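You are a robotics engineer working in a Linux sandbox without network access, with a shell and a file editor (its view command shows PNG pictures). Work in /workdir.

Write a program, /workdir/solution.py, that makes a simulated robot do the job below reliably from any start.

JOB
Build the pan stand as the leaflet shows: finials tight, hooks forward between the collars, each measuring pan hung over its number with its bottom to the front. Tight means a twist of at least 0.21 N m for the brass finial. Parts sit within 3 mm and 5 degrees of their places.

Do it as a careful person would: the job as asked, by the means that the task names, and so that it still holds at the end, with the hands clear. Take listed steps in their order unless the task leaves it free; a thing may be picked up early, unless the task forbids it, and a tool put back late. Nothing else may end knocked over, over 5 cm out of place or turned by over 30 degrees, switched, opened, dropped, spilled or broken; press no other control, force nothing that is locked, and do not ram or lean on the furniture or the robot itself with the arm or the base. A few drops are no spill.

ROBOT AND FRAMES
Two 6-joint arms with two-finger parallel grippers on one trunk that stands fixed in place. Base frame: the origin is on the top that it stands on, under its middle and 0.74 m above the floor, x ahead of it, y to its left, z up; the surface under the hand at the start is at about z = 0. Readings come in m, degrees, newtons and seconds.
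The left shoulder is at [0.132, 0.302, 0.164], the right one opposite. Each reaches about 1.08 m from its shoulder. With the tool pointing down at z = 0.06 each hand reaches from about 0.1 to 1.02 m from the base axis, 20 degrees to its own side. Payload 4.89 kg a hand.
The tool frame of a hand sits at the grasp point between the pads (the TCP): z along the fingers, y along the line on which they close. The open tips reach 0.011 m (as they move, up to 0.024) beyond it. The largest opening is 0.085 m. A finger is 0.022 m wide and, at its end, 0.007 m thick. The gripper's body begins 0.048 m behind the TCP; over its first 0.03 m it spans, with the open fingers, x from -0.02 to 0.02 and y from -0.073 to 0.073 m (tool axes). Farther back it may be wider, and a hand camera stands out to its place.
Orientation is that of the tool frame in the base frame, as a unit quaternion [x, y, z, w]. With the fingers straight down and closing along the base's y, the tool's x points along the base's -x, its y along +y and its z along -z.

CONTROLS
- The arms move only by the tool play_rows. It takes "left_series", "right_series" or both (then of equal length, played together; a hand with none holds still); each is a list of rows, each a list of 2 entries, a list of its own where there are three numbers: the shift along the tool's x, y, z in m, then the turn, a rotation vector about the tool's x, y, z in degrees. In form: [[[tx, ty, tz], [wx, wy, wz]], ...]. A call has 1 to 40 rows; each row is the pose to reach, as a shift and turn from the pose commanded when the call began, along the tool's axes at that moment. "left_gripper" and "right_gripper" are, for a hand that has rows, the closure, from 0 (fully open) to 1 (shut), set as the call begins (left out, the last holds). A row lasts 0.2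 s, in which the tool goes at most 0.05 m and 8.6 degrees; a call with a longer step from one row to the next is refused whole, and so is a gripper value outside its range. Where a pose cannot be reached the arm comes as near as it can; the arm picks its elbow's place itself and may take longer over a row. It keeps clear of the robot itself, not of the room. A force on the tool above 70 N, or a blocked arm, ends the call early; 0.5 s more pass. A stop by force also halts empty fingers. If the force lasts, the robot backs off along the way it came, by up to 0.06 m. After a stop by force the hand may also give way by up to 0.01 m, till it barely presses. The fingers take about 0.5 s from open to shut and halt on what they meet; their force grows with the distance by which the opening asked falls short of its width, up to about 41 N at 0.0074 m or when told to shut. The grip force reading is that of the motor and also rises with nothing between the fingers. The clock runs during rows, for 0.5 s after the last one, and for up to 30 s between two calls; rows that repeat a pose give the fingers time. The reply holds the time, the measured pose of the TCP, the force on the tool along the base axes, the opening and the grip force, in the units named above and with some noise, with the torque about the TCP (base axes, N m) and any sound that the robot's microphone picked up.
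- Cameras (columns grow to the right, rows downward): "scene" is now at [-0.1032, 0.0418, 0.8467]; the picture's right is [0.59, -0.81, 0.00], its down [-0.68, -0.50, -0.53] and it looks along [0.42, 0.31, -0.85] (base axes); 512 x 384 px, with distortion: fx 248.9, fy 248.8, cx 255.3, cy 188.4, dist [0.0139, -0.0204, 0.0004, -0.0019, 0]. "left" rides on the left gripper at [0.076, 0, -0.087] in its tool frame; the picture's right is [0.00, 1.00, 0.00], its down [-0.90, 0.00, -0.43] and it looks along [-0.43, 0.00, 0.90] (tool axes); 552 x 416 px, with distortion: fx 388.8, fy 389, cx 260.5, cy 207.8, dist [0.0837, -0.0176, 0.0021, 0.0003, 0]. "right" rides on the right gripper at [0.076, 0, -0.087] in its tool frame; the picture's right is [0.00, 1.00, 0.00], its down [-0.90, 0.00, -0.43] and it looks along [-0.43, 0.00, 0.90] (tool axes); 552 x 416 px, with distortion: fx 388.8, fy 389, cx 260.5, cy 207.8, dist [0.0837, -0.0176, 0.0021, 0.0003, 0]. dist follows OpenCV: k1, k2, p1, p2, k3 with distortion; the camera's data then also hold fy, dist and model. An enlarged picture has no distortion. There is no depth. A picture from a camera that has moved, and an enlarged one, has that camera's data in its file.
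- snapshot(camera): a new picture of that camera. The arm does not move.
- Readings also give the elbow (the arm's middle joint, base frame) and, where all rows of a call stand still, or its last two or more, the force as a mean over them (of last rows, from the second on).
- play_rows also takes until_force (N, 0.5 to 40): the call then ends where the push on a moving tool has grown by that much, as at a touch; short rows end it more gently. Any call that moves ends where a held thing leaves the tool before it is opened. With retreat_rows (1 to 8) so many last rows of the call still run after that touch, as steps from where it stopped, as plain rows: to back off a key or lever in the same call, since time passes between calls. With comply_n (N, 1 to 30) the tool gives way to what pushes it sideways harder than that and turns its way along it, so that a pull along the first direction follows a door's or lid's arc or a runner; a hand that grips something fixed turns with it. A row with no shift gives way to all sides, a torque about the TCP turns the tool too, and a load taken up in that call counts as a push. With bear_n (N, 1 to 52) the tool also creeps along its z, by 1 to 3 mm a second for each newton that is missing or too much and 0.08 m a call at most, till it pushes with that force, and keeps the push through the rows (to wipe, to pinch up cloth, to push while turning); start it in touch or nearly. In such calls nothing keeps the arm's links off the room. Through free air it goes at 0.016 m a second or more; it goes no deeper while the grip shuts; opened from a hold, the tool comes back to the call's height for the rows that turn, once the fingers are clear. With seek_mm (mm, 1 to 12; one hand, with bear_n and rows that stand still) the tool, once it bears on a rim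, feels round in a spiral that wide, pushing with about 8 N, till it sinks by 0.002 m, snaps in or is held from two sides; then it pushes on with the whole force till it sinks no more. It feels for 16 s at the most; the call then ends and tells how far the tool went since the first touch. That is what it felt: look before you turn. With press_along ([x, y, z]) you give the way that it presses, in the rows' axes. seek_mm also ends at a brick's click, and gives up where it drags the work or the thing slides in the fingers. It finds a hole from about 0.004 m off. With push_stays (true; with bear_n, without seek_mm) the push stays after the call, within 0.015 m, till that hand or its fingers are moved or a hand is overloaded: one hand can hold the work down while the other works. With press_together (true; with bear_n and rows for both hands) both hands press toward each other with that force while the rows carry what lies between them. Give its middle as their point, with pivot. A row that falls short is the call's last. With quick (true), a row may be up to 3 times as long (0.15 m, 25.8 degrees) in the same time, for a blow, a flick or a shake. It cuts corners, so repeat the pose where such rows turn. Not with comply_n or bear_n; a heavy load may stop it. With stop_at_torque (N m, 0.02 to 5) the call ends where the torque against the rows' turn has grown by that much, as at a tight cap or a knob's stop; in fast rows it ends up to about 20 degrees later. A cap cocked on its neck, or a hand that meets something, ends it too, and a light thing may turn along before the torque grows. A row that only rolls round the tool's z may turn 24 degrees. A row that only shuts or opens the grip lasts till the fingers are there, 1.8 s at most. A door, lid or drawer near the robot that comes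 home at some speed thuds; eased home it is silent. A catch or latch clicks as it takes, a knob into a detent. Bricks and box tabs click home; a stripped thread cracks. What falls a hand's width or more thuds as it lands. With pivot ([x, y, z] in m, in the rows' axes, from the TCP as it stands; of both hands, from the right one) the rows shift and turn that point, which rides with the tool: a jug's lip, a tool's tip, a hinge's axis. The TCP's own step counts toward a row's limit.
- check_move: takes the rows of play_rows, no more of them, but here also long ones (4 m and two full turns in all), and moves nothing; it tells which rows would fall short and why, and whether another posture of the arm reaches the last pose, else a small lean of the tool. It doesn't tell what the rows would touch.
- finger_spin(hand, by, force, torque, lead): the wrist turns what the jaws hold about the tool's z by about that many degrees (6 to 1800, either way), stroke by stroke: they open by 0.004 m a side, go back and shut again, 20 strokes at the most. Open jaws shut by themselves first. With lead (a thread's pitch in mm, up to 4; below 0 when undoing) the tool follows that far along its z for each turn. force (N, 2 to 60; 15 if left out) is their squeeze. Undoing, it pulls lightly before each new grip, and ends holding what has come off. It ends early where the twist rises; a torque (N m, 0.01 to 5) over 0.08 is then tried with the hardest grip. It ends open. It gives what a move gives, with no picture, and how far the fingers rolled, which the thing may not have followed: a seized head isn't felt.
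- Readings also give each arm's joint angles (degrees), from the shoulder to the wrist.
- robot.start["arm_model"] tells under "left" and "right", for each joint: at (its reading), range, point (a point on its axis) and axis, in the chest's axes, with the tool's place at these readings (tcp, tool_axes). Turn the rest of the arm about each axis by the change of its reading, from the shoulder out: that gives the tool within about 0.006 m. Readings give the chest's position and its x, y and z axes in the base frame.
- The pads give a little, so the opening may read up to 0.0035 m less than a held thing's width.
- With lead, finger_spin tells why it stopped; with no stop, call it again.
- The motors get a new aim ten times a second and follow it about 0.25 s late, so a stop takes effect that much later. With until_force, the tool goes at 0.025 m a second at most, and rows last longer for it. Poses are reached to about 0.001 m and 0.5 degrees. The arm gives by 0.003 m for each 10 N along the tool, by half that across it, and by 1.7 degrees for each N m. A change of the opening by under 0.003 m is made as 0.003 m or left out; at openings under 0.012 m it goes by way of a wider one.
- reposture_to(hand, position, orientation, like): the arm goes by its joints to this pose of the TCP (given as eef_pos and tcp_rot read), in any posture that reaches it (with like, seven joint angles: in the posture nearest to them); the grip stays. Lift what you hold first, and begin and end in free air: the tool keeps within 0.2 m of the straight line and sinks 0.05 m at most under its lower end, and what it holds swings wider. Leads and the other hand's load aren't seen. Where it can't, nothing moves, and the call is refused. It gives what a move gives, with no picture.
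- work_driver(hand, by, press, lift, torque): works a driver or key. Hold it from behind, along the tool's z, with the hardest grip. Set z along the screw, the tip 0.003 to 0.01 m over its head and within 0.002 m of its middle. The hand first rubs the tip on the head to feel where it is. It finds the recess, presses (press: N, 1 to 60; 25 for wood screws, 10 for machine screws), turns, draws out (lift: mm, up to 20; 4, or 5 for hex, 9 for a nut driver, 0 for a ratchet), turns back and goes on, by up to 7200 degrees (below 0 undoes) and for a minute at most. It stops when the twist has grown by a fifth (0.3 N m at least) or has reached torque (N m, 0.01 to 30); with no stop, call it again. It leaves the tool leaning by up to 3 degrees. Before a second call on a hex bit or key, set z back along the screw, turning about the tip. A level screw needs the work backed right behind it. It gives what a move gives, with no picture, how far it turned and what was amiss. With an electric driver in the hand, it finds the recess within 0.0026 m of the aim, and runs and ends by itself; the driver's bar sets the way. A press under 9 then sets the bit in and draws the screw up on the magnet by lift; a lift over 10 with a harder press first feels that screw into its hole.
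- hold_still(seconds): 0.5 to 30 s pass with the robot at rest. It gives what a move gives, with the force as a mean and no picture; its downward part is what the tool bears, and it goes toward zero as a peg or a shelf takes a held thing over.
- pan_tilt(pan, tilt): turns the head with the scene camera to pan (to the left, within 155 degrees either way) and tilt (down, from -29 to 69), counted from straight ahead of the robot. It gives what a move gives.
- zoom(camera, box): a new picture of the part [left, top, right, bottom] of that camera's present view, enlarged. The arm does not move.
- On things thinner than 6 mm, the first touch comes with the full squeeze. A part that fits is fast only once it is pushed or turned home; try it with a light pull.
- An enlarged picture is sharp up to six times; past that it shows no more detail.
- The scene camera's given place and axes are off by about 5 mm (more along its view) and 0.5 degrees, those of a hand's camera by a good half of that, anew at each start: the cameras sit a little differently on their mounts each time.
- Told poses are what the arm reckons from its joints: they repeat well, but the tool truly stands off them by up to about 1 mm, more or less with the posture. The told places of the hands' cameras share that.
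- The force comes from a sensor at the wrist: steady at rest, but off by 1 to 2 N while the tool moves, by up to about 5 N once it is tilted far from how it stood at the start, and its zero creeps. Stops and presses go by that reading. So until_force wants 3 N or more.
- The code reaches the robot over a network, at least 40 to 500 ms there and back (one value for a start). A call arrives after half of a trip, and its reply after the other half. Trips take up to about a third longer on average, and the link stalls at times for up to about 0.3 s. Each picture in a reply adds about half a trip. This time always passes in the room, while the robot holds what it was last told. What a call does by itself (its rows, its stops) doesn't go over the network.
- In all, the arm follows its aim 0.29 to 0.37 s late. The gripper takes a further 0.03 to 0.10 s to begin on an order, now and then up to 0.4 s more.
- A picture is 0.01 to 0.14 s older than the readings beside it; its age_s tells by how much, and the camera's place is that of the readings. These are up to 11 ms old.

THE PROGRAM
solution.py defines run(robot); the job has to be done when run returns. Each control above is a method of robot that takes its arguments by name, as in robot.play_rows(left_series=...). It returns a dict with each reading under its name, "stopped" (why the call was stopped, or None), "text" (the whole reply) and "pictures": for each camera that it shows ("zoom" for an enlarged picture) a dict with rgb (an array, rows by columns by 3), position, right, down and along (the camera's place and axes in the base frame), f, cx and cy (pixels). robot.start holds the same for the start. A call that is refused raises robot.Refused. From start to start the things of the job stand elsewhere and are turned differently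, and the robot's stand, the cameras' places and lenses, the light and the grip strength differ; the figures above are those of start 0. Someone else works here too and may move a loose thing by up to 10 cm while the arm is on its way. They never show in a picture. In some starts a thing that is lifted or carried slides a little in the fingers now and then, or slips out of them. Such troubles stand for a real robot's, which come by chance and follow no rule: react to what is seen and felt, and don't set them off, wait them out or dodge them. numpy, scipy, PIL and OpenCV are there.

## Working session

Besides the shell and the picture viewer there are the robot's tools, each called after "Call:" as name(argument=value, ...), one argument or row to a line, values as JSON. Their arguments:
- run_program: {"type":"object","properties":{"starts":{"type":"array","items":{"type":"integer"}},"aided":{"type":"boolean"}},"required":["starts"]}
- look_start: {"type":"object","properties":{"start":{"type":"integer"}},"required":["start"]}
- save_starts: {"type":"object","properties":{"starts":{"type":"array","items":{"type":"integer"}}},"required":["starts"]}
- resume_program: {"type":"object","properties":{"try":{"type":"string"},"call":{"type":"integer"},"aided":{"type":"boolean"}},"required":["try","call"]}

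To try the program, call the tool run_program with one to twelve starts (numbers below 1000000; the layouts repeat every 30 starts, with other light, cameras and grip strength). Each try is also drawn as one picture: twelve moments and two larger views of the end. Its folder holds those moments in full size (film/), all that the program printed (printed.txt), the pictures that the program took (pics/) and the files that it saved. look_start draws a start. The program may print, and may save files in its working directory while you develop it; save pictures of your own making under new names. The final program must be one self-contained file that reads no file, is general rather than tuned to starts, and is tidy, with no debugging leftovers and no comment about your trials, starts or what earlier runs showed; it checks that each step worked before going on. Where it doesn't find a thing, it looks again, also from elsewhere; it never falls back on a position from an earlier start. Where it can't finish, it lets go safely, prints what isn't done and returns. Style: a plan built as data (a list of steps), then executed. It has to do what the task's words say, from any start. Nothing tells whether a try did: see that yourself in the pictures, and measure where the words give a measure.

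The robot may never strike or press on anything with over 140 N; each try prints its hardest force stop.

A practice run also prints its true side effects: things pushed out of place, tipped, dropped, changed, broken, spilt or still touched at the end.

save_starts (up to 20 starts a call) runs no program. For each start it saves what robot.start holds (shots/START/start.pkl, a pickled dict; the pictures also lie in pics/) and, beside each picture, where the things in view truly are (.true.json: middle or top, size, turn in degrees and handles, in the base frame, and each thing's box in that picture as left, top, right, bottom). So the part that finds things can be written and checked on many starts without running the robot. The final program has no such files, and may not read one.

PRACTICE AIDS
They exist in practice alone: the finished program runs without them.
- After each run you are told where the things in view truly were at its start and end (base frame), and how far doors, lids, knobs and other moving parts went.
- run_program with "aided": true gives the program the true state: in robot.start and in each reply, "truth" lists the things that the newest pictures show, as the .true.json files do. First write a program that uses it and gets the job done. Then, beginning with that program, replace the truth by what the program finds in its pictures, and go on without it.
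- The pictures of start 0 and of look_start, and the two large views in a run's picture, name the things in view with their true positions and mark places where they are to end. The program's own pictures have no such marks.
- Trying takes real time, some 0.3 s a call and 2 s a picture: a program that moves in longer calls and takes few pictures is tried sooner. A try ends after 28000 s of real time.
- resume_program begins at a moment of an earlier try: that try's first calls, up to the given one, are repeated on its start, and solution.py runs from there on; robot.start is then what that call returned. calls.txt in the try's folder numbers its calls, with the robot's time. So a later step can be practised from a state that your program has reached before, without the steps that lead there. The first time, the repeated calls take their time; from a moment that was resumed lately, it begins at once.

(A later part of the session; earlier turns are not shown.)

Call:
run_program(
  starts=[248,249,250,251,252,253,254,255,256,258,259,260],
)

```text
start 248: the program ran to its end; ended at 1365 s after 554 calls; force stops 0; side effects: none; picture: runs/052_start248/film.png
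truly, at the start (base frame, m): limestone foot middle [0.279, 0.408, 0.024], turned 88.0 degrees; square brass post middle [0.288, 0.012, 0.123], turned 88.0 degrees; square brass post middle [0.291, 0.112, 0.123], turned 88.0 degrees; collared brass rail middle [0.445, 0.446, 0.027], turned 104.0 degrees; saddle hook middle [0.401, -0.014, 0.049], turned 88.0 degrees; saddle hook middle [0.403, 0.034, 0.049], turned 88.0 degrees; saddle hook middle [0.404, 0.082, 0.049], turned 88.0 degrees; saddle hook middle [0.406, 0.13, 0.049], turned 88.0 degrees; small measuring pan middle [0.456, 0.8, 0.026], turned -90.0 degrees; large measuring pan middle [0.456, 0.7, 0.029], turned -90.0 degrees; brass finial middle [0.483, 0.006, 0.027], turned 88.0 degrees; brass finial middle [0.486, 0.106, 0.027], turned 88.0 degrees; hook board middle [0.389, 0.059, 0.037], turned 88.0 degrees; rail board middle [0.444, 0.419, 0.009], turned 89.0 degrees; pan board middle [0.375, 0.75, 0.006], turned 90.0 degrees
truly, at the end (base frame, m): limestone foot middle [0.335, 0.399, 0.024], turned 90.0 degrees; square brass post middle [0.336, 0.559, 0.132], turned 88.0 degrees; square brass post middle [0.335, 0.239, 0.132], turned 88.0 degrees; collared brass rail middle [0.336, 0.399, 0.228], turned 90.0 degrees; saddle hook middle [0.349, 0.507, 0.211], turned 90.0 degrees; saddle hook middle [0.349, 0.435, 0.211], turned 90.0 degrees; saddle hook middle [0.349, 0.363, 0.211], turned 90.0 degrees; saddle hook middle [0.349, 0.291, 0.211], turned 90.0 degrees; tiny measuring pan middle [0.357, 0.29, 0.143], turned -90.0 degrees; small measuring pan middle [0.357, 0.363, 0.139], turned -90.0 degrees; medium measuring pan middle [0.358, 0.435, 0.136], turned -90.0 degrees; large measuring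 pan middle [0.358, 0.507, 0.133], turned -90.0 degrees; brass finial middle [0.336, 0.559, 0.25], turned 67.0 degrees; brass finial middle [0.335, 0.239, 0.25], turned 66.0 degrees; rail board middle [0.444, 0.419, 0.009], turned 89.0 degrees
The pan stand is built.

start 249: the program ran to its end; ended at 1256 s after 481 calls; force stops 0; side effects: none; picture: runs/052_start249/film.png
truly, at the start (base frame, m): limestone foot middle [0.299, 0.471, 0.024], turned 93.0 degrees; square brass post middle [0.309, 0.077, 0.123], turned 84.0 degrees; square brass post middle [0.32, 0.176, 0.123], turned 84.0 degrees; collared brass rail middle [0.481, 0.451, 0.027], turned 80.0 degrees; saddle hook middle [0.421, 0.043, 0.049], turned 84.0 degrees; saddle hook middle [0.426, 0.091, 0.049], turned 84.0 degrees; saddle hook middle [0.431, 0.139, 0.049], turned 84.0 degrees; saddle hook middle [0.436, 0.186, 0.049], turned 84.0 degrees; tiny measuring pan middle [0.303, 0.755, 0.024], turned -90.0 degrees; small measuring pan middle [0.461, 0.856, 0.026], turned -90.0 degrees; medium measuring pan middle [0.303, 0.855, 0.028], turned -90.0 degrees; large measuring pan middle [0.461, 0.756, 0.029], turned -90.0 degrees; brass finial middle [0.517, 0.039, 0.027], turned 74.0 degrees; brass finial middle [0.528, 0.166, 0.027], turned 112.0 degrees; hook board middle [0.414, 0.116, 0.037], turned 84.0 degrees; rail board middle [0.499, 0.476, 0.009], turned 83.0 degrees
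truly, at the end (base frame, m): limestone foot middle [0.326, 0.469, 0.024], turned 100.0 degrees; square brass post middle [0.299, 0.627, 0.132], turned 98.0 degrees; square brass post middle [0.352, 0.311, 0.132], turned 98.0 degrees; collared brass rail middle [0.326, 0.469, 0.228], turned 100.0 degrees; saddle hook middle [0.321, 0.579, 0.211], turned 100.0 degrees; saddle hook middle [0.334, 0.506, 0.211], turned 100.0 degrees; saddle hook middle [0.345, 0.436, 0.211], turned 100.0 degrees; saddle hook middle [0.357, 0.365, 0.211], turned 100.0 degrees; tiny measuring pan middle [0.366, 0.366, 0.143], turned -81.0 degrees; small measuring pan middle [0.354, 0.437, 0.139], turned -80.0 degrees; medium measuring pan middle [0.342, 0.508, 0.136], turned -80.0 degrees; large measuring pan middle [0.33, 0.581, 0.133], turned -80.0 degrees; brass finial middle [0.299, 0.627, 0.25], turned 43.0 degrees; brass finial middle [0.352, 0.311, 0.25], turned 84.0 degrees; rail board middle [0.499, 0.476, 0.009], turned 83.0 degrees
The pan stand is built.

start 250: the program ran to its end; ended at 1436 s after 545 calls; force stops 0; side effects: none; picture: runs/052_start250/film.png
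truly, at the start (base frame, m): limestone foot middle [0.293, 0.409, 0.024], turned 86.0 degrees; square brass post middle [0.285, 0.035, 0.123], turned 90.0 degrees; square brass post middle [0.285, 0.135, 0.123], turned 90.0 degrees; collared brass rail middle [0.435, 0.485, 0.022], turned -83.0 degrees; saddle hook middle [0.399, 0.013, 0.049], turned 90.0 degrees; saddle hook middle [0.399, 0.061, 0.049], turned 90.0 degrees; saddle hook middle [0.399, 0.109, 0.049], turned 90.0 degrees; small measuring pan middle [0.456, 0.8, 0.026], turned -90.0 degrees; large measuring pan middle [0.456, 0.7, 0.029], turned -90.0 degrees; brass finial middle [0.48, 0.035, 0.027], turned 90.0 degrees; brass finial middle [0.48, 0.135, 0.027], turned 90.0 degrees; rail board middle [0.47, 0.42, 0.009], turned 90.0 degrees; pan board middle [0.375, 0.75, 0.006], turned 90.0 degrees; hook board middle [0.385, 0.085, 0.037], turned 90.0 degrees
truly, at the end (base frame, m): limestone foot middle [0.349, 0.406, 0.024], turned 89.0 degrees; square brass post middle [0.354, 0.566, 0.132], turned 87.0 degrees; square brass post middle [0.345, 0.246, 0.132], turned 87.0 degrees; collared brass rail middle [0.35, 0.406, 0.228], turned -91.0 degrees; saddle hook middle [0.366, 0.515, 0.211], turned 89.0 degrees; saddle hook middle [0.364, 0.443, 0.211], turned 89.0 degrees; saddle hook middle [0.363, 0.37, 0.211], turned 89.0 degrees; saddle hook middle [0.361, 0.299, 0.211], turned 89.0 degrees; tiny measuring pan middle [0.37, 0.299, 0.143], turned -91.0 degrees; small measuring pan middle [0.371, 0.37, 0.139], turned -91.0 degrees; medium measuring pan middle [0.373, 0.443, 0.136], turned -91.0 degrees; large measuring pan middle [0.375, 0.515, 0.133], turned -91.0 degrees; brass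 finial middle [0.354, 0.566, 0.25], turned 65.0 degrees; brass finial middle [0.346, 0.247, 0.25], turned 74.0 degrees; rail board middle [0.47, 0.42, 0.009], turned 90.0 degrees
The pan stand is built.

start 251: the program ran to its end; ended at 1214 s after 525 calls; force stops 0; side effects: none; picture: runs/052_start251/film.png
truly, at the start (base frame, m): limestone foot middle [0.259, 0.57, 0.024], turned 91.0 degrees; square brass post middle [0.228, 0.18, 0.123], turned 85.0 degrees; square brass post middle [0.237, 0.28, 0.123], turned 85.0 degrees; collared brass rail middle [0.454, 0.574, 0.02], turned 66.0 degrees; saddle hook middle [0.341, 0.149, 0.049], turned 85.0 degrees; saddle hook middle [0.345, 0.196, 0.049], turned 85.0 degrees; saddle hook middle [0.349, 0.244, 0.049], turned 85.0 degrees; saddle hook middle [0.353, 0.292, 0.049], turned 85.0 degrees; tiny measuring pan middle [0.25, 0.863, 0.024], turned -93.0 degrees; brass finial middle [0.423, 0.164, 0.027], turned 85.0 degrees; brass finial middle [0.431, 0.263, 0.027], turned 85.0 degrees; rail board middle [0.42, 0.57, 0.009], turned 90.0 degrees; hook board middle [0.332, 0.222, 0.037], turned 85.0 degrees
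truly, at the end (base frame, m): limestone foot middle [0.287, 0.548, 0.024], turned 100.0 degrees; square brass post middle [0.26, 0.706, 0.132], turned 98.0 degrees; square brass post middle [0.314, 0.391, 0.132], turned 98.0 degrees; collared brass rail middle [0.286, 0.549, 0.228], turned 100.0 degrees; saddle hook middle [0.281, 0.658, 0.211], turned 100.0 degrees; saddle hook middle [0.293, 0.586, 0.211], turned 100.0 degrees; saddle hook middle [0.306, 0.516, 0.211], turned 100.0 degrees; saddle hook middle [0.318, 0.443, 0.211], turned 100.0 degrees; tiny measuring pan middle [0.326, 0.444, 0.143], turned -80.0 degrees; small measuring pan middle [0.313, 0.517, 0.139], turned -80.0 degrees; medium measuring pan middle [0.302, 0.588, 0.136], turned -80.0 degrees; large measuring pan middle [0.289, 0.659, 0.133], turned -80.0 degrees; brass finial middle [0.26, 0.706, 0.25], turned 63.0 degrees; brass finial middle [0.314, 0.391, 0.25], turned 63.0 degrees; rail board middle [0.42, 0.57, 0.009], turned 90.0 degrees
The pan stand is built.

start 252: the program ran to its end; ended at 1606 s after 630 calls; force stops 0; side effects: none; picture: runs/052_start252/film.png
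truly, at the start (base frame, m): limestone foot middle [0.288, 0.514, 0.024], turned 91.0 degrees; square brass post middle [0.293, 0.133, 0.123], turned 88.0 degrees; square brass post middle [0.297, 0.233, 0.123], turned 88.0 degrees; collared brass rail middle [0.456, 0.572, 0.025], turned 71.0 degrees; saddle hook middle [0.407, 0.106, 0.049], turned 88.0 degrees; saddle hook middle [0.411, 0.202, 0.049], turned 88.0 degrees; saddle hook middle [0.413, 0.25, 0.049], turned 88.0 degrees; tiny measuring pan middle [0.298, 0.792, 0.024], turned -89.0 degrees; small measuring pan middle [0.455, 0.894, 0.026], turned -89.0 degrees; large measuring pan middle [0.456, 0.794, 0.029], turned -89.0 degrees; brass finial middle [0.488, 0.125, 0.027], turned 88.0 degrees; brass finial middle [0.492, 0.225, 0.027], turned 88.0 degrees; rail board middle [0.471, 0.517, 0.009], turned 85.0 degrees; pan board middle [0.374, 0.843, 0.006], turned 91.0 degrees
truly, at the end (base frame, m): limestone foot middle [0.345, 0.513, 0.024], turned 91.0 degrees; square brass post middle [0.342, 0.674, 0.132], turned 89.0 degrees; square brass post middle [0.348, 0.353, 0.132], turned 89.0 degrees; collared brass rail middle [0.345, 0.514, 0.228], turned 91.0 degrees; saddle hook middle [0.356, 0.623, 0.211], turned 91.0 degrees; saddle hook middle [0.358, 0.551, 0.211], turned 91.0 degrees; saddle hook middle [0.359, 0.478, 0.211], turned 91.0 degrees; saddle hook middle [0.361, 0.406, 0.211], turned 91.0 degrees; tiny measuring pan middle [0.369, 0.406, 0.143], turned -89.0 degrees; small measuring pan middle [0.367, 0.478, 0.139], turned -89.0 degrees; medium measuring pan middle [0.367, 0.551, 0.136], turned -89.0 degrees; large measuring pan middle [0.365, 0.623, 0.133], turned -89.0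 degrees; brass finial middle [0.342, 0.674, 0.25], turned 42.0 degrees; brass finial middle [0.348, 0.353, 0.25], turned 58.0 degrees; rail board middle [0.471, 0.517, 0.009], turned 85.0 degrees
finial 1: what was held has slipped out of the fingers
25 ml pan: what was held has slipped out of the fingers
60 ml pan: what was held has slipped out of the fingers
The pan stand is built.

start 253: the program ran to its end; ended at 1401 s after 537 calls; force stops 0; side effects: none; picture: runs/052_start253/film.png
truly, at the start (base frame, m): limestone foot middle [0.24, 0.562, 0.024], turned 89.0 degrees; square brass post middle [0.257, 0.173, 0.123], turned 92.0 degrees; square brass post middle [0.253, 0.273, 0.123], turned 92.0 degrees; collared brass rail middle [0.428, 0.577, 0.025], turned -104.0 degrees; saddle hook middle [0.373, 0.155, 0.049], turned 92.0 degrees; saddle hook middle [0.371, 0.203, 0.049], turned 92.0 degrees; saddle hook middle [0.369, 0.251, 0.049], turned 92.0 degrees; saddle hook middle [0.367, 0.299, 0.049], turned 92.0 degrees; tiny measuring pan middle [0.248, 0.85, 0.024], turned -90.0 degrees; small measuring pan middle [0.406, 0.95, 0.026], turned -90.0 degrees; medium measuring pan middle [0.248, 0.95, 0.028], turned -90.0 degrees; large measuring pan middle [0.406, 0.85, 0.029], turned -90.0 degrees; brass finial middle [0.452, 0.181, 0.027], turned 92.0 degrees; brass finial middle [0.438, 0.275, 0.027], turned 26.0 degrees; pan board middle [0.325, 0.9, 0.006], turned 90.0 degrees; hook board middle [0.355, 0.227, 0.037], turned 92.0 degrees
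truly, at the end (base frame, m): limestone foot middle [0.296, 0.547, 0.024], turned 96.0 degrees; square brass post middle [0.279, 0.706, 0.132], turned 94.0 degrees; square brass post middle [0.313, 0.387, 0.132], turned 94.0 degrees; collared brass rail middle [0.296, 0.547, 0.228], turned -84.0 degrees; saddle hook middle [0.298, 0.656, 0.211], turned 96.0 degrees; saddle hook middle [0.305, 0.584, 0.211], turned 96.0 degrees; saddle hook middle [0.313, 0.512, 0.211], turned 96.0 degrees; saddle hook middle [0.321, 0.44, 0.211], turned 96.0 degrees; tiny measuring pan middle [0.329, 0.441, 0.143], turned -84.0 degrees; small measuring pan middle [0.322, 0.513, 0.139], turned -84.0 degrees; medium measuring pan middle [0.315, 0.585, 0.136], turned -84.0 degrees; large measuring pan middle [0.306, 0.657, 0.133], turned -84.0 degrees; brass finial middle [0.279, 0.706, 0.25], turned 64.0 degrees; brass finial middle [0.313, 0.387, 0.25], turned 1.0 degrees; rail board middle [0.451, 0.566, 0.009], turned 80.0 degrees
The pan stand is built.

start 254: the program ran to its end; ended at 1732 s after 678 calls; force stops 0; side effects: none; picture: runs/052_start254/film.png
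truly, at the start (base frame, m): limestone foot middle [0.273, 0.463, 0.024], turned 85.0 degrees; square brass post middle [0.297, 0.071, 0.123], turned 93.0 degrees; square brass post middle [0.291, 0.171, 0.123], turned 93.0 degrees; collared brass rail middle [0.47, 0.433, 0.025], turned 60.0 degrees; saddle hook middle [0.412, 0.055, 0.049], turned 93.0 degrees; saddle hook middle [0.409, 0.103, 0.049], turned 93.0 degrees; saddle hook middle [0.407, 0.151, 0.049], turned 93.0 degrees; saddle hook middle [0.404, 0.199, 0.049], turned 93.0 degrees; small measuring pan middle [0.454, 0.864, 0.026], turned -86.0 degrees; large measuring pan middle [0.462, 0.764, 0.029], turned -86.0 degrees; brass finial middle [0.491, 0.081, 0.027], turned 93.0 degrees; brass finial middle [0.486, 0.181, 0.027], turned 93.0 degrees; rail board middle [0.465, 0.473, 0.009], turned 83.0 degrees; hook board middle [0.394, 0.126, 0.037], turned 93.0 degrees; pan board middle [0.377, 0.808, 0.006], turned 94.0 degrees
truly, at the end (base frame, m): limestone foot middle [0.36, 0.462, 0.024], turned 88.0 degrees; square brass post middle [0.366, 0.622, 0.132], turned 86.0 degrees; square brass post middle [0.354, 0.302, 0.132], turned 86.0 degrees; collared brass rail middle [0.361, 0.462, 0.228], turned 88.0 degrees; saddle hook middle [0.378, 0.57, 0.211], turned 88.0 degrees; saddle hook middle [0.375, 0.498, 0.211], turned 88.0 degrees; saddle hook middle [0.373, 0.426, 0.211], turned 88.0 degrees; saddle hook middle [0.37, 0.354, 0.211], turned 88.0 degrees; tiny measuring pan middle [0.378, 0.353, 0.143], turned -92.0 degrees; small measuring pan middle [0.381, 0.426, 0.139], turned -92.0 degrees; medium measuring pan middle [0.384, 0.498, 0.136], turned -92.0 degrees; large measuring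 pan middle [0.387, 0.57, 0.133], turned -92.0 degrees; brass finial middle [0.367, 0.622, 0.25], turned 67.0 degrees; brass finial middle [0.354, 0.302, 0.25], turned 69.0 degrees; rail board middle [0.47, 0.473, 0.009], turned 85.0 degrees
25 ml pan: what was held has slipped out of the fingers
25 ml pan: what was held has slipped out of the fingers
The pan stand is built.

start 255: the program ran to its end; ended at 1295 s after 546 calls; force stops 0; side effects: none; picture: runs/052_start255/film.png
truly, at the start (base frame, m): limestone foot middle [0.267, 0.522, 0.024], turned 90.0 degrees; square brass post middle [0.28, 0.125, 0.123], turned 87.0 degrees; square brass post middle [0.285, 0.225, 0.123], turned 87.0 degrees; collared brass rail middle [0.459, 0.517, 0.025], turned 95.0 degrees; saddle hook middle [0.393, 0.097, 0.049], turned 87.0 degrees; saddle hook middle [0.396, 0.145, 0.049], turned 87.0 degrees; saddle hook middle [0.398, 0.193, 0.049], turned 87.0 degrees; saddle hook middle [0.401, 0.241, 0.049], turned 87.0 degrees; tiny measuring pan middle [0.302, 0.821, 0.024], turned -89.0 degrees; small measuring pan middle [0.459, 0.923, 0.026], turned -89.0 degrees; medium measuring pan middle [0.301, 0.921, 0.028], turned -89.0 degrees; large measuring pan middle [0.46, 0.823, 0.029], turned -89.0 degrees; brass finial middle [0.451, 0.129, 0.027], turned 19.0 degrees; brass finial middle [0.464, 0.227, 0.027], turned 4.0 degrees; hook board middle [0.383, 0.17, 0.037], turned 87.0 degrees; pan board middle [0.379, 0.872, 0.006], turned 91.0 degrees
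truly, at the end (base frame, m): limestone foot middle [0.338, 0.527, 0.024], turned 98.0 degrees; square brass post middle [0.316, 0.686, 0.132], turned 96.0 degrees; square brass post middle [0.36, 0.369, 0.132], turned 96.0 degrees; collared brass rail middle [0.338, 0.527, 0.228], turned 98.0 degrees; saddle hook middle [0.336, 0.636, 0.211], turned 98.0 degrees; saddle hook middle [0.346, 0.565, 0.211], turned 98.0 degrees; saddle hook middle [0.357, 0.494, 0.211], turned 98.0 degrees; saddle hook middle [0.367, 0.422, 0.211], turned 98.0 degrees; tiny measuring pan middle [0.375, 0.423, 0.143], turned -82.0 degrees; small measuring pan middle [0.364, 0.495, 0.139], turned -82.0 degrees; medium measuring pan middle [0.354, 0.567, 0.136], turned -82.0 degrees; large measuring pan middle [0.344, 0.637, 0.133], turned -84.0 degrees; brass finial middle [0.316, 0.686, 0.25], turned -9.0 degrees; brass finial middle [0.36, 0.369, 0.25], turned -30.0 degrees; rail board middle [0.459, 0.517, 0.009], turned 95.0 degrees
hook 4: the rail is not to be seen under the hook
25 ml pan: the 25 ml pan is not where it was
The pan stand is built.

start 256: the program ran to its end; ended at 1263 s after 498 calls; force stops 0; side effects: none; picture: runs/052_start256/film.png
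truly, at the start (base frame, m): limestone foot middle [0.247, 0.568, 0.024], turned 90.0 degrees; square brass post middle [0.234, 0.185, 0.123], turned 87.0 degrees; collared brass rail middle [0.457, 0.572, 0.025], turned 85.0 degrees; saddle hook middle [0.347, 0.158, 0.049], turned 87.0 degrees; saddle hook middle [0.349, 0.206, 0.049], turned 87.0 degrees; saddle hook middle [0.352, 0.254, 0.049], turned 87.0 degrees; saddle hook middle [0.354, 0.302, 0.049], turned 87.0 degrees; small measuring pan middle [0.412, 0.965, 0.026], turned -92.0 degrees; large measuring pan middle [0.408, 0.865, 0.029], turned -92.0 degrees; brass finial middle [0.429, 0.176, 0.027], turned 87.0 degrees; brass finial middle [0.433, 0.276, 0.027], turned 87.0 degrees; rail board middle [0.457, 0.572, 0.009], turned 85.0 degrees; hook board middle [0.336, 0.23, 0.037], turned 87.0 degrees
truly, at the end (base frame, m): limestone foot middle [0.303, 0.568, 0.024], turned 94.0 degrees; square brass post middle [0.292, 0.728, 0.132], turned 92.0 degrees; square brass post middle [0.314, 0.408, 0.132], turned 92.0 degrees; collared brass rail middle [0.303, 0.567, 0.228], turned 94.0 degrees; saddle hook middle [0.309, 0.677, 0.211], turned 94.0 degrees; saddle hook middle [0.314, 0.605, 0.211], turned 94.0 degrees; saddle hook middle [0.319, 0.533, 0.211], turned 94.0 degrees; saddle hook middle [0.324, 0.461, 0.211], turned 94.0 degrees; tiny measuring pan middle [0.332, 0.461, 0.143], turned -86.0 degrees; small measuring pan middle [0.327, 0.534, 0.139], turned -86.0 degrees; medium measuring pan middle [0.323, 0.605, 0.136], turned -86.0 degrees; large measuring pan middle [0.318, 0.677, 0.133], turned -86.0 degrees; brass finial middle [0.293, 0.728, 0.25], turned 62.0 degrees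; brass finial middle [0.314, 0.408, 0.25], turned 63.0 degrees; rail board middle [0.457, 0.572, 0.009], turned 85.0 degrees
The pan stand is built.

start 258: the program ran to its end; ended at 1292 s after 549 calls; force stops 0; side effects: none; picture: runs/052_start258/film.png
truly, at the start (base frame, m): limestone foot middle [0.244, 0.57, 0.024], turned 92.0 degrees; square brass post middle [0.255, 0.192, 0.123], turned 82.0 degrees; square brass post middle [0.269, 0.29, 0.123], turned 82.0 degrees; collared brass rail middle [0.433, 0.626, 0.024], turned 122.0 degrees; saddle hook middle [0.365, 0.153, 0.049], turned 82.0 degrees; saddle hook middle [0.372, 0.201, 0.049], turned 82.0 degrees; saddle hook middle [0.379, 0.248, 0.049], turned 82.0 degrees; saddle hook middle [0.386, 0.296, 0.049], turned 82.0 degrees; tiny measuring pan middle [0.249, 0.873, 0.024], turned -90.0 degrees; small measuring pan middle [0.407, 0.973, 0.026], turned -90.0 degrees; medium measuring pan middle [0.249, 0.973, 0.028], turned -90.0 degrees; large measuring pan middle [0.407, 0.873, 0.029], turned -90.0 degrees; brass finial middle [0.43, 0.154, 0.027], turned 75.0 degrees; brass finial middle [0.45, 0.244, 0.027], turned 75.0 degrees; pan stand leaflet middle [-0.007, 0.981, 0.133], turned 89.0 degrees; pan board middle [0.326, 0.923, 0.006], turned 90.0 degrees
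truly, at the end (base frame, m): limestone foot middle [0.3, 0.567, 0.024], turned 95.0 degrees; square brass post middle [0.287, 0.726, 0.132], turned 93.0 degrees; square brass post middle [0.313, 0.407, 0.132], turned 93.0 degrees; collared brass rail middle [0.3, 0.566, 0.228], turned 94.0 degrees; saddle hook middle [0.305, 0.675, 0.211], turned 94.0 degrees; saddle hook middle [0.31, 0.604, 0.211], turned 94.0 degrees; saddle hook middle [0.316, 0.533, 0.211], turned 94.0 degrees; saddle hook middle [0.322, 0.46, 0.211], turned 94.0 degrees; tiny measuring pan middle [0.33, 0.46, 0.143], turned -85.0 degrees; small measuring pan middle [0.324, 0.533, 0.139], turned -85.0 degrees; medium measuring pan middle [0.319, 0.605, 0.136], turned -86.0 degrees; large measuring pan middle [0.313, 0.676, 0.133], turned -86.0 degrees; brass finial middle [0.287, 0.726, 0.25], turned 48.0 degrees; brass finial middle [0.313, 0.407, 0.25], turned 46.0 degrees; rail board middle [0.415, 0.568, 0.009], turned 92.0 degrees
The pan stand is built.

start 259: the program ran to its end; ended at 1561 s after 552 calls; force stops 0; side effects: none; picture: runs/052_start259/film.png
truly, at the start (base frame, m): limestone foot middle [0.289, 0.414, 0.024], turned 82.0 degrees; square brass post middle [0.285, 0.035, 0.123], turned 90.0 degrees; square brass post middle [0.285, 0.135, 0.123], turned 90.0 degrees; collared brass rail middle [0.497, 0.411, 0.025], turned 84.0 degrees; saddle hook middle [0.399, 0.013, 0.049], turned 90.0 degrees; saddle hook middle [0.399, 0.061, 0.049], turned 90.0 degrees; saddle hook middle [0.399, 0.109, 0.049], turned 90.0 degrees; saddle hook middle [0.399, 0.157, 0.049], turned 90.0 degrees; small measuring pan middle [0.457, 0.809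, 0.026], turned -85.0 degrees; large measuring pan middle [0.465, 0.709, 0.029], turned -85.0 degrees; brass finial middle [0.48, 0.035, 0.027], turned 90.0 degrees; brass finial middle [0.48, 0.135, 0.027], turned 90.0 degrees; hook board middle [0.385, 0.085, 0.037], turned 90.0 degrees; rail board middle [0.497, 0.411, 0.009], turned 84.0 degrees; pan board middle [0.38, 0.752, 0.006], turned 95.0 degrees
truly, at the end (base frame, m): limestone foot middle [0.361, 0.413, 0.024], turned 87.0 degrees; square brass post middle [0.37, 0.573, 0.132], turned 85.0 degrees; square brass post middle [0.351, 0.254, 0.132], turned 85.0 degrees; collared brass rail middle [0.361, 0.414, 0.228], turned 87.0 degrees; saddle hook middle [0.38, 0.521, 0.211], turned 87.0 degrees; saddle hook middle [0.376, 0.449, 0.211], turned 87.0 degrees; saddle hook middle [0.372, 0.377, 0.211], turned 87.0 degrees; saddle hook middle [0.368, 0.305, 0.211], turned 87.0 degrees; tiny measuring pan middle [0.376, 0.304, 0.143], turned -93.0 degrees; small measuring pan middle [0.38, 0.377, 0.139], turned -93.0 degrees; medium measuring pan middle [0.385, 0.448, 0.136], turned -93.0 degrees; large measuring pan middle [0.389, 0.52, 0.133], turned -93.0 degrees; brass finial middle [0.371, 0.573, 0.25], turned 62.0 degrees; brass finial middle [0.352, 0.254, 0.25], turned 62.0 degrees; rail board middle [0.497, 0.411, 0.009], turned 84.0 degrees
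hook 3: what was held has slipped out of the fingers
The pan stand is built.

start 260: the program ran to its end; ended at 1434 s after 545 calls; force stops 0; side effects: none; picture: runs/052_start260/film.png
truly, at the start (base frame, m): limestone foot middle [0.3, 0.564, 0.024], turned 84.0 degrees; square brass post middle [0.308, 0.162, 0.123], turned 93.0 degrees; square brass post middle [0.304, 0.262, 0.123], turned 92.0 degrees; collared brass rail middle [0.457, 0.6, 0.024], turned -86.0 degrees; saddle hook middle [0.423, 0.146, 0.049], turned 93.0 degrees; saddle hook middle [0.421, 0.194, 0.049], turned 93.0 degrees; saddle hook middle [0.419, 0.242, 0.049], turned 93.0 degrees; saddle hook middle [0.416, 0.29, 0.049], turned 93.0 degrees; small measuring pan middle [0.456, 0.95, 0.026], turned -90.0 degrees; medium measuring pan middle [0.298, 0.95, 0.028], turned -90.0 degrees; large measuring pan middle [0.456, 0.85, 0.029], turned -90.0 degrees; brass finial middle [0.518, 0.166, 0.027], turned 167.0 degrees; brass finial middle [0.498, 0.272, 0.027], turned 93.0 degrees; rail board middle [0.475, 0.561, 0.009], turned 80.0 degrees; hook board middle [0.405, 0.217, 0.037], turned 93.0 degrees
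truly, at the end (base frame, m): limestone foot middle [0.357, 0.576, 0.024], turned 84.0 degrees; square brass post middle [0.373, 0.735, 0.132], turned 82.0 degrees; square brass post middle [0.34, 0.417, 0.132], turned 82.0 degrees; collared brass rail middle [0.357, 0.576, 0.228], turned -96.0 degrees; saddle hook middle [0.381, 0.682, 0.211], turned 84.0 degrees; saddle hook middle [0.374, 0.61, 0.211], turned 84.0 degrees; saddle hook middle [0.366, 0.539, 0.211], turned 84.0 degrees; saddle hook middle [0.359, 0.467, 0.211], turned 84.0 degrees; tiny measuring pan middle [0.367, 0.465, 0.143], turned -96.0 degrees; small measuring pan middle [0.374, 0.538, 0.139], turned -96.0 degrees; medium measuring pan middle [0.382, 0.609, 0.136], turned -96.0 degrees; large measuring pan middle [0.388, 0.682, 0.133], turned -96.0 degrees; brass finial middle [0.374, 0.735, 0.25], turned 139.0 degrees; brass finial middle [0.34, 0.417, 0.25], turned 68.0 degrees; rail board middle [0.475, 0.561, 0.009], turned 80.0 degrees
The pan stand is built.
```

```bash
cd /workdir; cmp solution.py dev/final_052.py && cmp solution.py runs/052_start260/solution.py && echo same; python3 - <<'E'
import glob,re,cv2,numpy as np
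ims=[]
for run in sorted(glob.glob('runs/052_*')):
    f=sorted(glob.glob(run+'/pics/*_left.png'),key=lambda f:int(re.findall(r'\d+',f.split('/')[-1])[0]))[-1]
    im=cv2.resize(cv2.imread(f),(375,283),interpolation=cv2.INTER_AREA);cv2.putText(im,run[-3:],(4,18),0,0.6,(0,255,255),2);ims.append(im)
cv2.imwrite('pics/a.png',np.vstack([np.hstack(ims[i:i+4]) for i in (0,4,8)]))
# told end places (mm): post +y, post -y, rail, hooks, pans (25..80)
D={248:[(336,559),(335,239),(336,399),(349,507),(349,435),(349,363),(349,291),(357,290),(357,363),(358,435),(358,507)],
249:[(299,627),(352,311),(326,469),(321,579),(334,506),(345,436),(357,365),(366,366),(354,437),(342,508),(330,581)],
250:[(354,566),(345,246),(350,406),(366,515),(364,443),(363,370),(361,299),(370,299),(371,370),(373,443),(375,515)],
251:[(260,706),(314,391),(286,549),(281,658),(293,586),(306,516),(318,443),(326,444),(313,517),(302,588),(289,659)],
252:[(342,674),(348,353),(345,514),(356,623),(358,551),(359,478),(361,406),(369,406),(367,478),(367,551),(365,623)],
253:[(279,706),(313,387),(296,547),(298,656),(305,584),(313,512),(321,440),(329,441),(322,513),(315,585),(306,657)],
254:[(366,622),(354,302),(361,462),(378,570),(375,498),(373,426),(370,354),(378,353),(381,426),(384,498),(387,570)],
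255:[(316,686),(360,369),(338,527),(336,636),(346,565),(357,494),(367,422),(375,423),(364,495),(354,567),(344,637)],
256:[(292,728),(314,408),(303,567),(309,677),(314,605),(319,533),(324,461),(332,461),(327,534),(323,605),(318,677)],
258:[(287,726),(313,407),(300,566),(305,675),(310,604),(316,533),(322,460),(330,460),(324,533),(319,605),(313,676)],
259:[(370,573),(351,254),(361,414),(380,521),(376,449),(372,377),(368,305),(376,304),(380,377),(385,448),(389,520)],
260:[(373,735),(340,417),(357,576),(381,682),(374,610),(366,539),(359,467),(367,465),(374,538),(382,609),(388,682)]}
for s,P in D.items():
    P=np.array(P,float);c=(P[0]+P[1])/2;y=(P[0]-P[1])/np.linalg.norm(P[0]-P[1]);L=(P-c)@np.array([[y[1],-y[0]],y]).T
    print(s,'rail off %.1f'%np.linalg.norm(L[2]),'hooks off %.1f'%np.abs(L[3:7,1]-[108,36,-36,-108]).max(),'pans off %.1f'%np.abs(L[7:,1]-[-108,-36,36,108]).max(),'hook fwd',L[3:7,0].round())
E
grep -n -i -E "open\(|pickle|truth|debug|start [0-9]|trial|earlier run" solution.py; grep -c "" solution.py
```

```text
same
248 rail off 0.5 hooks off 0.0 pans off 0.9 hook fwd [13. 13. 14. 14.]
249 rail off 0.5 hooks off 1.2 pans off 1.7 hook fwd [14. 15. 14. 14.]
250 rail off 0.5 hooks off 1.4 pans off 1.7 hook fwd [13. 13. 15. 15.]
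251 rail off 1.1 hooks off 1.2 pans off 1.6 hook fwd [13. 12. 13. 13.]
252 rail off 0.5 hooks off 1.3 pans off 1.1 hook fwd [13. 14. 13. 14.]
253 rail off 0.5 hooks off 0.7 pans off 0.8 hook fwd [14. 13. 13. 14.]
254 rail off 1.0 hooks off 0.6 pans off 0.9 hook fwd [14. 14. 14. 14.]
255 rail off 0.5 hooks off 0.5 pans off 0.9 hook fwd [13. 13. 14. 14.]
256 rail off 1.0 hooks off 0.3 pans off 0.7 hook fwd [13. 14. 14. 14.]
258 rail off 0.5 hooks off 1.3 pans off 0.8 hook fwd [14. 13. 13. 13.]
259 rail off 0.7 hooks off 0.5 pans off 0.7 hook fwd [13. 13. 14. 14.]
260 rail off 0.5 hooks off 0.4 pans off 1.3 hook fwd [13. 14. 13. 14.]
2146
```

View /workdir/pics/a.png

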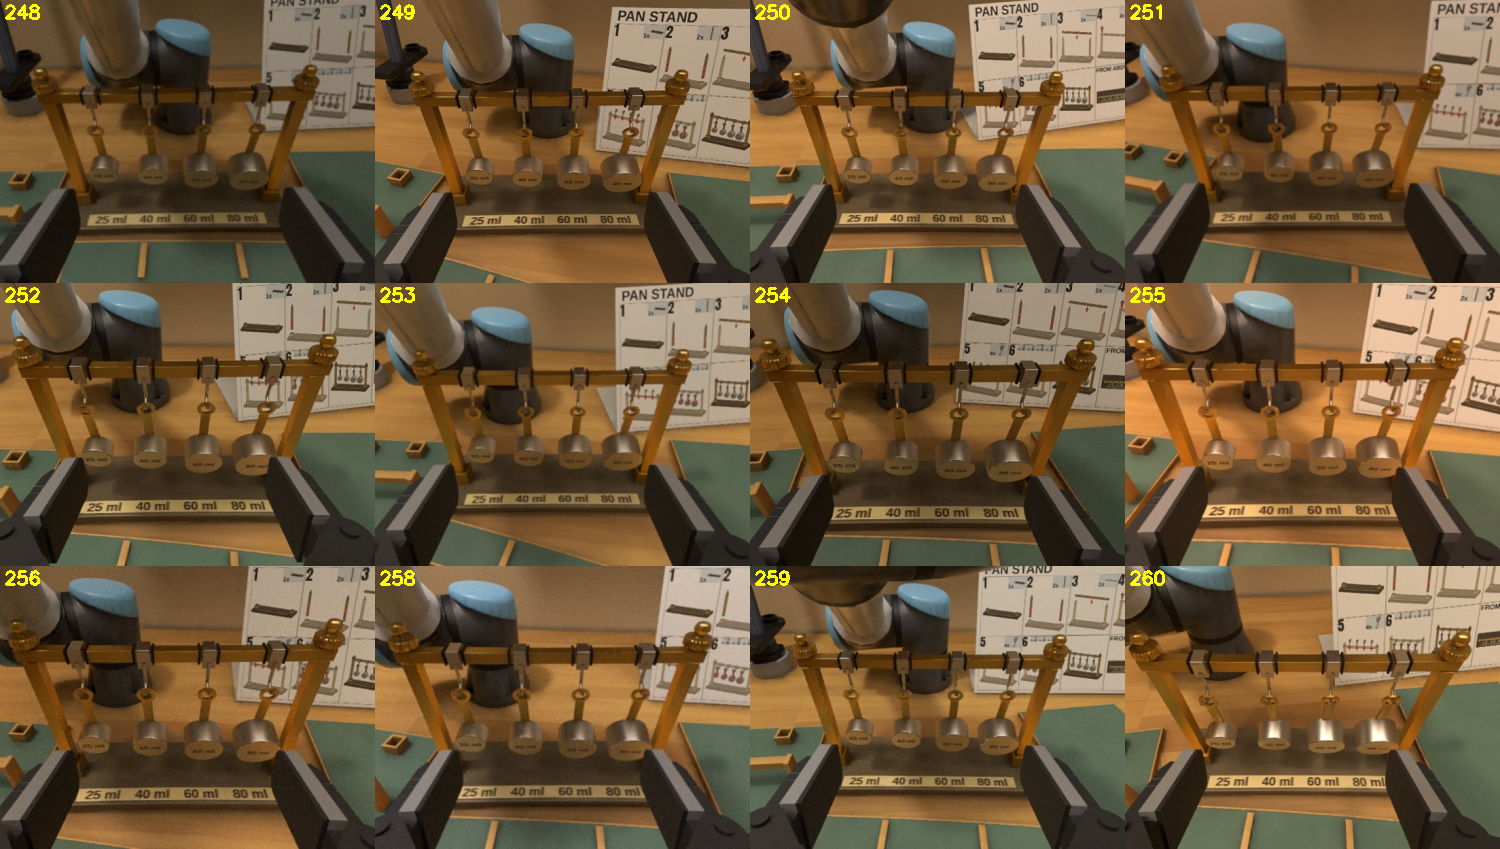

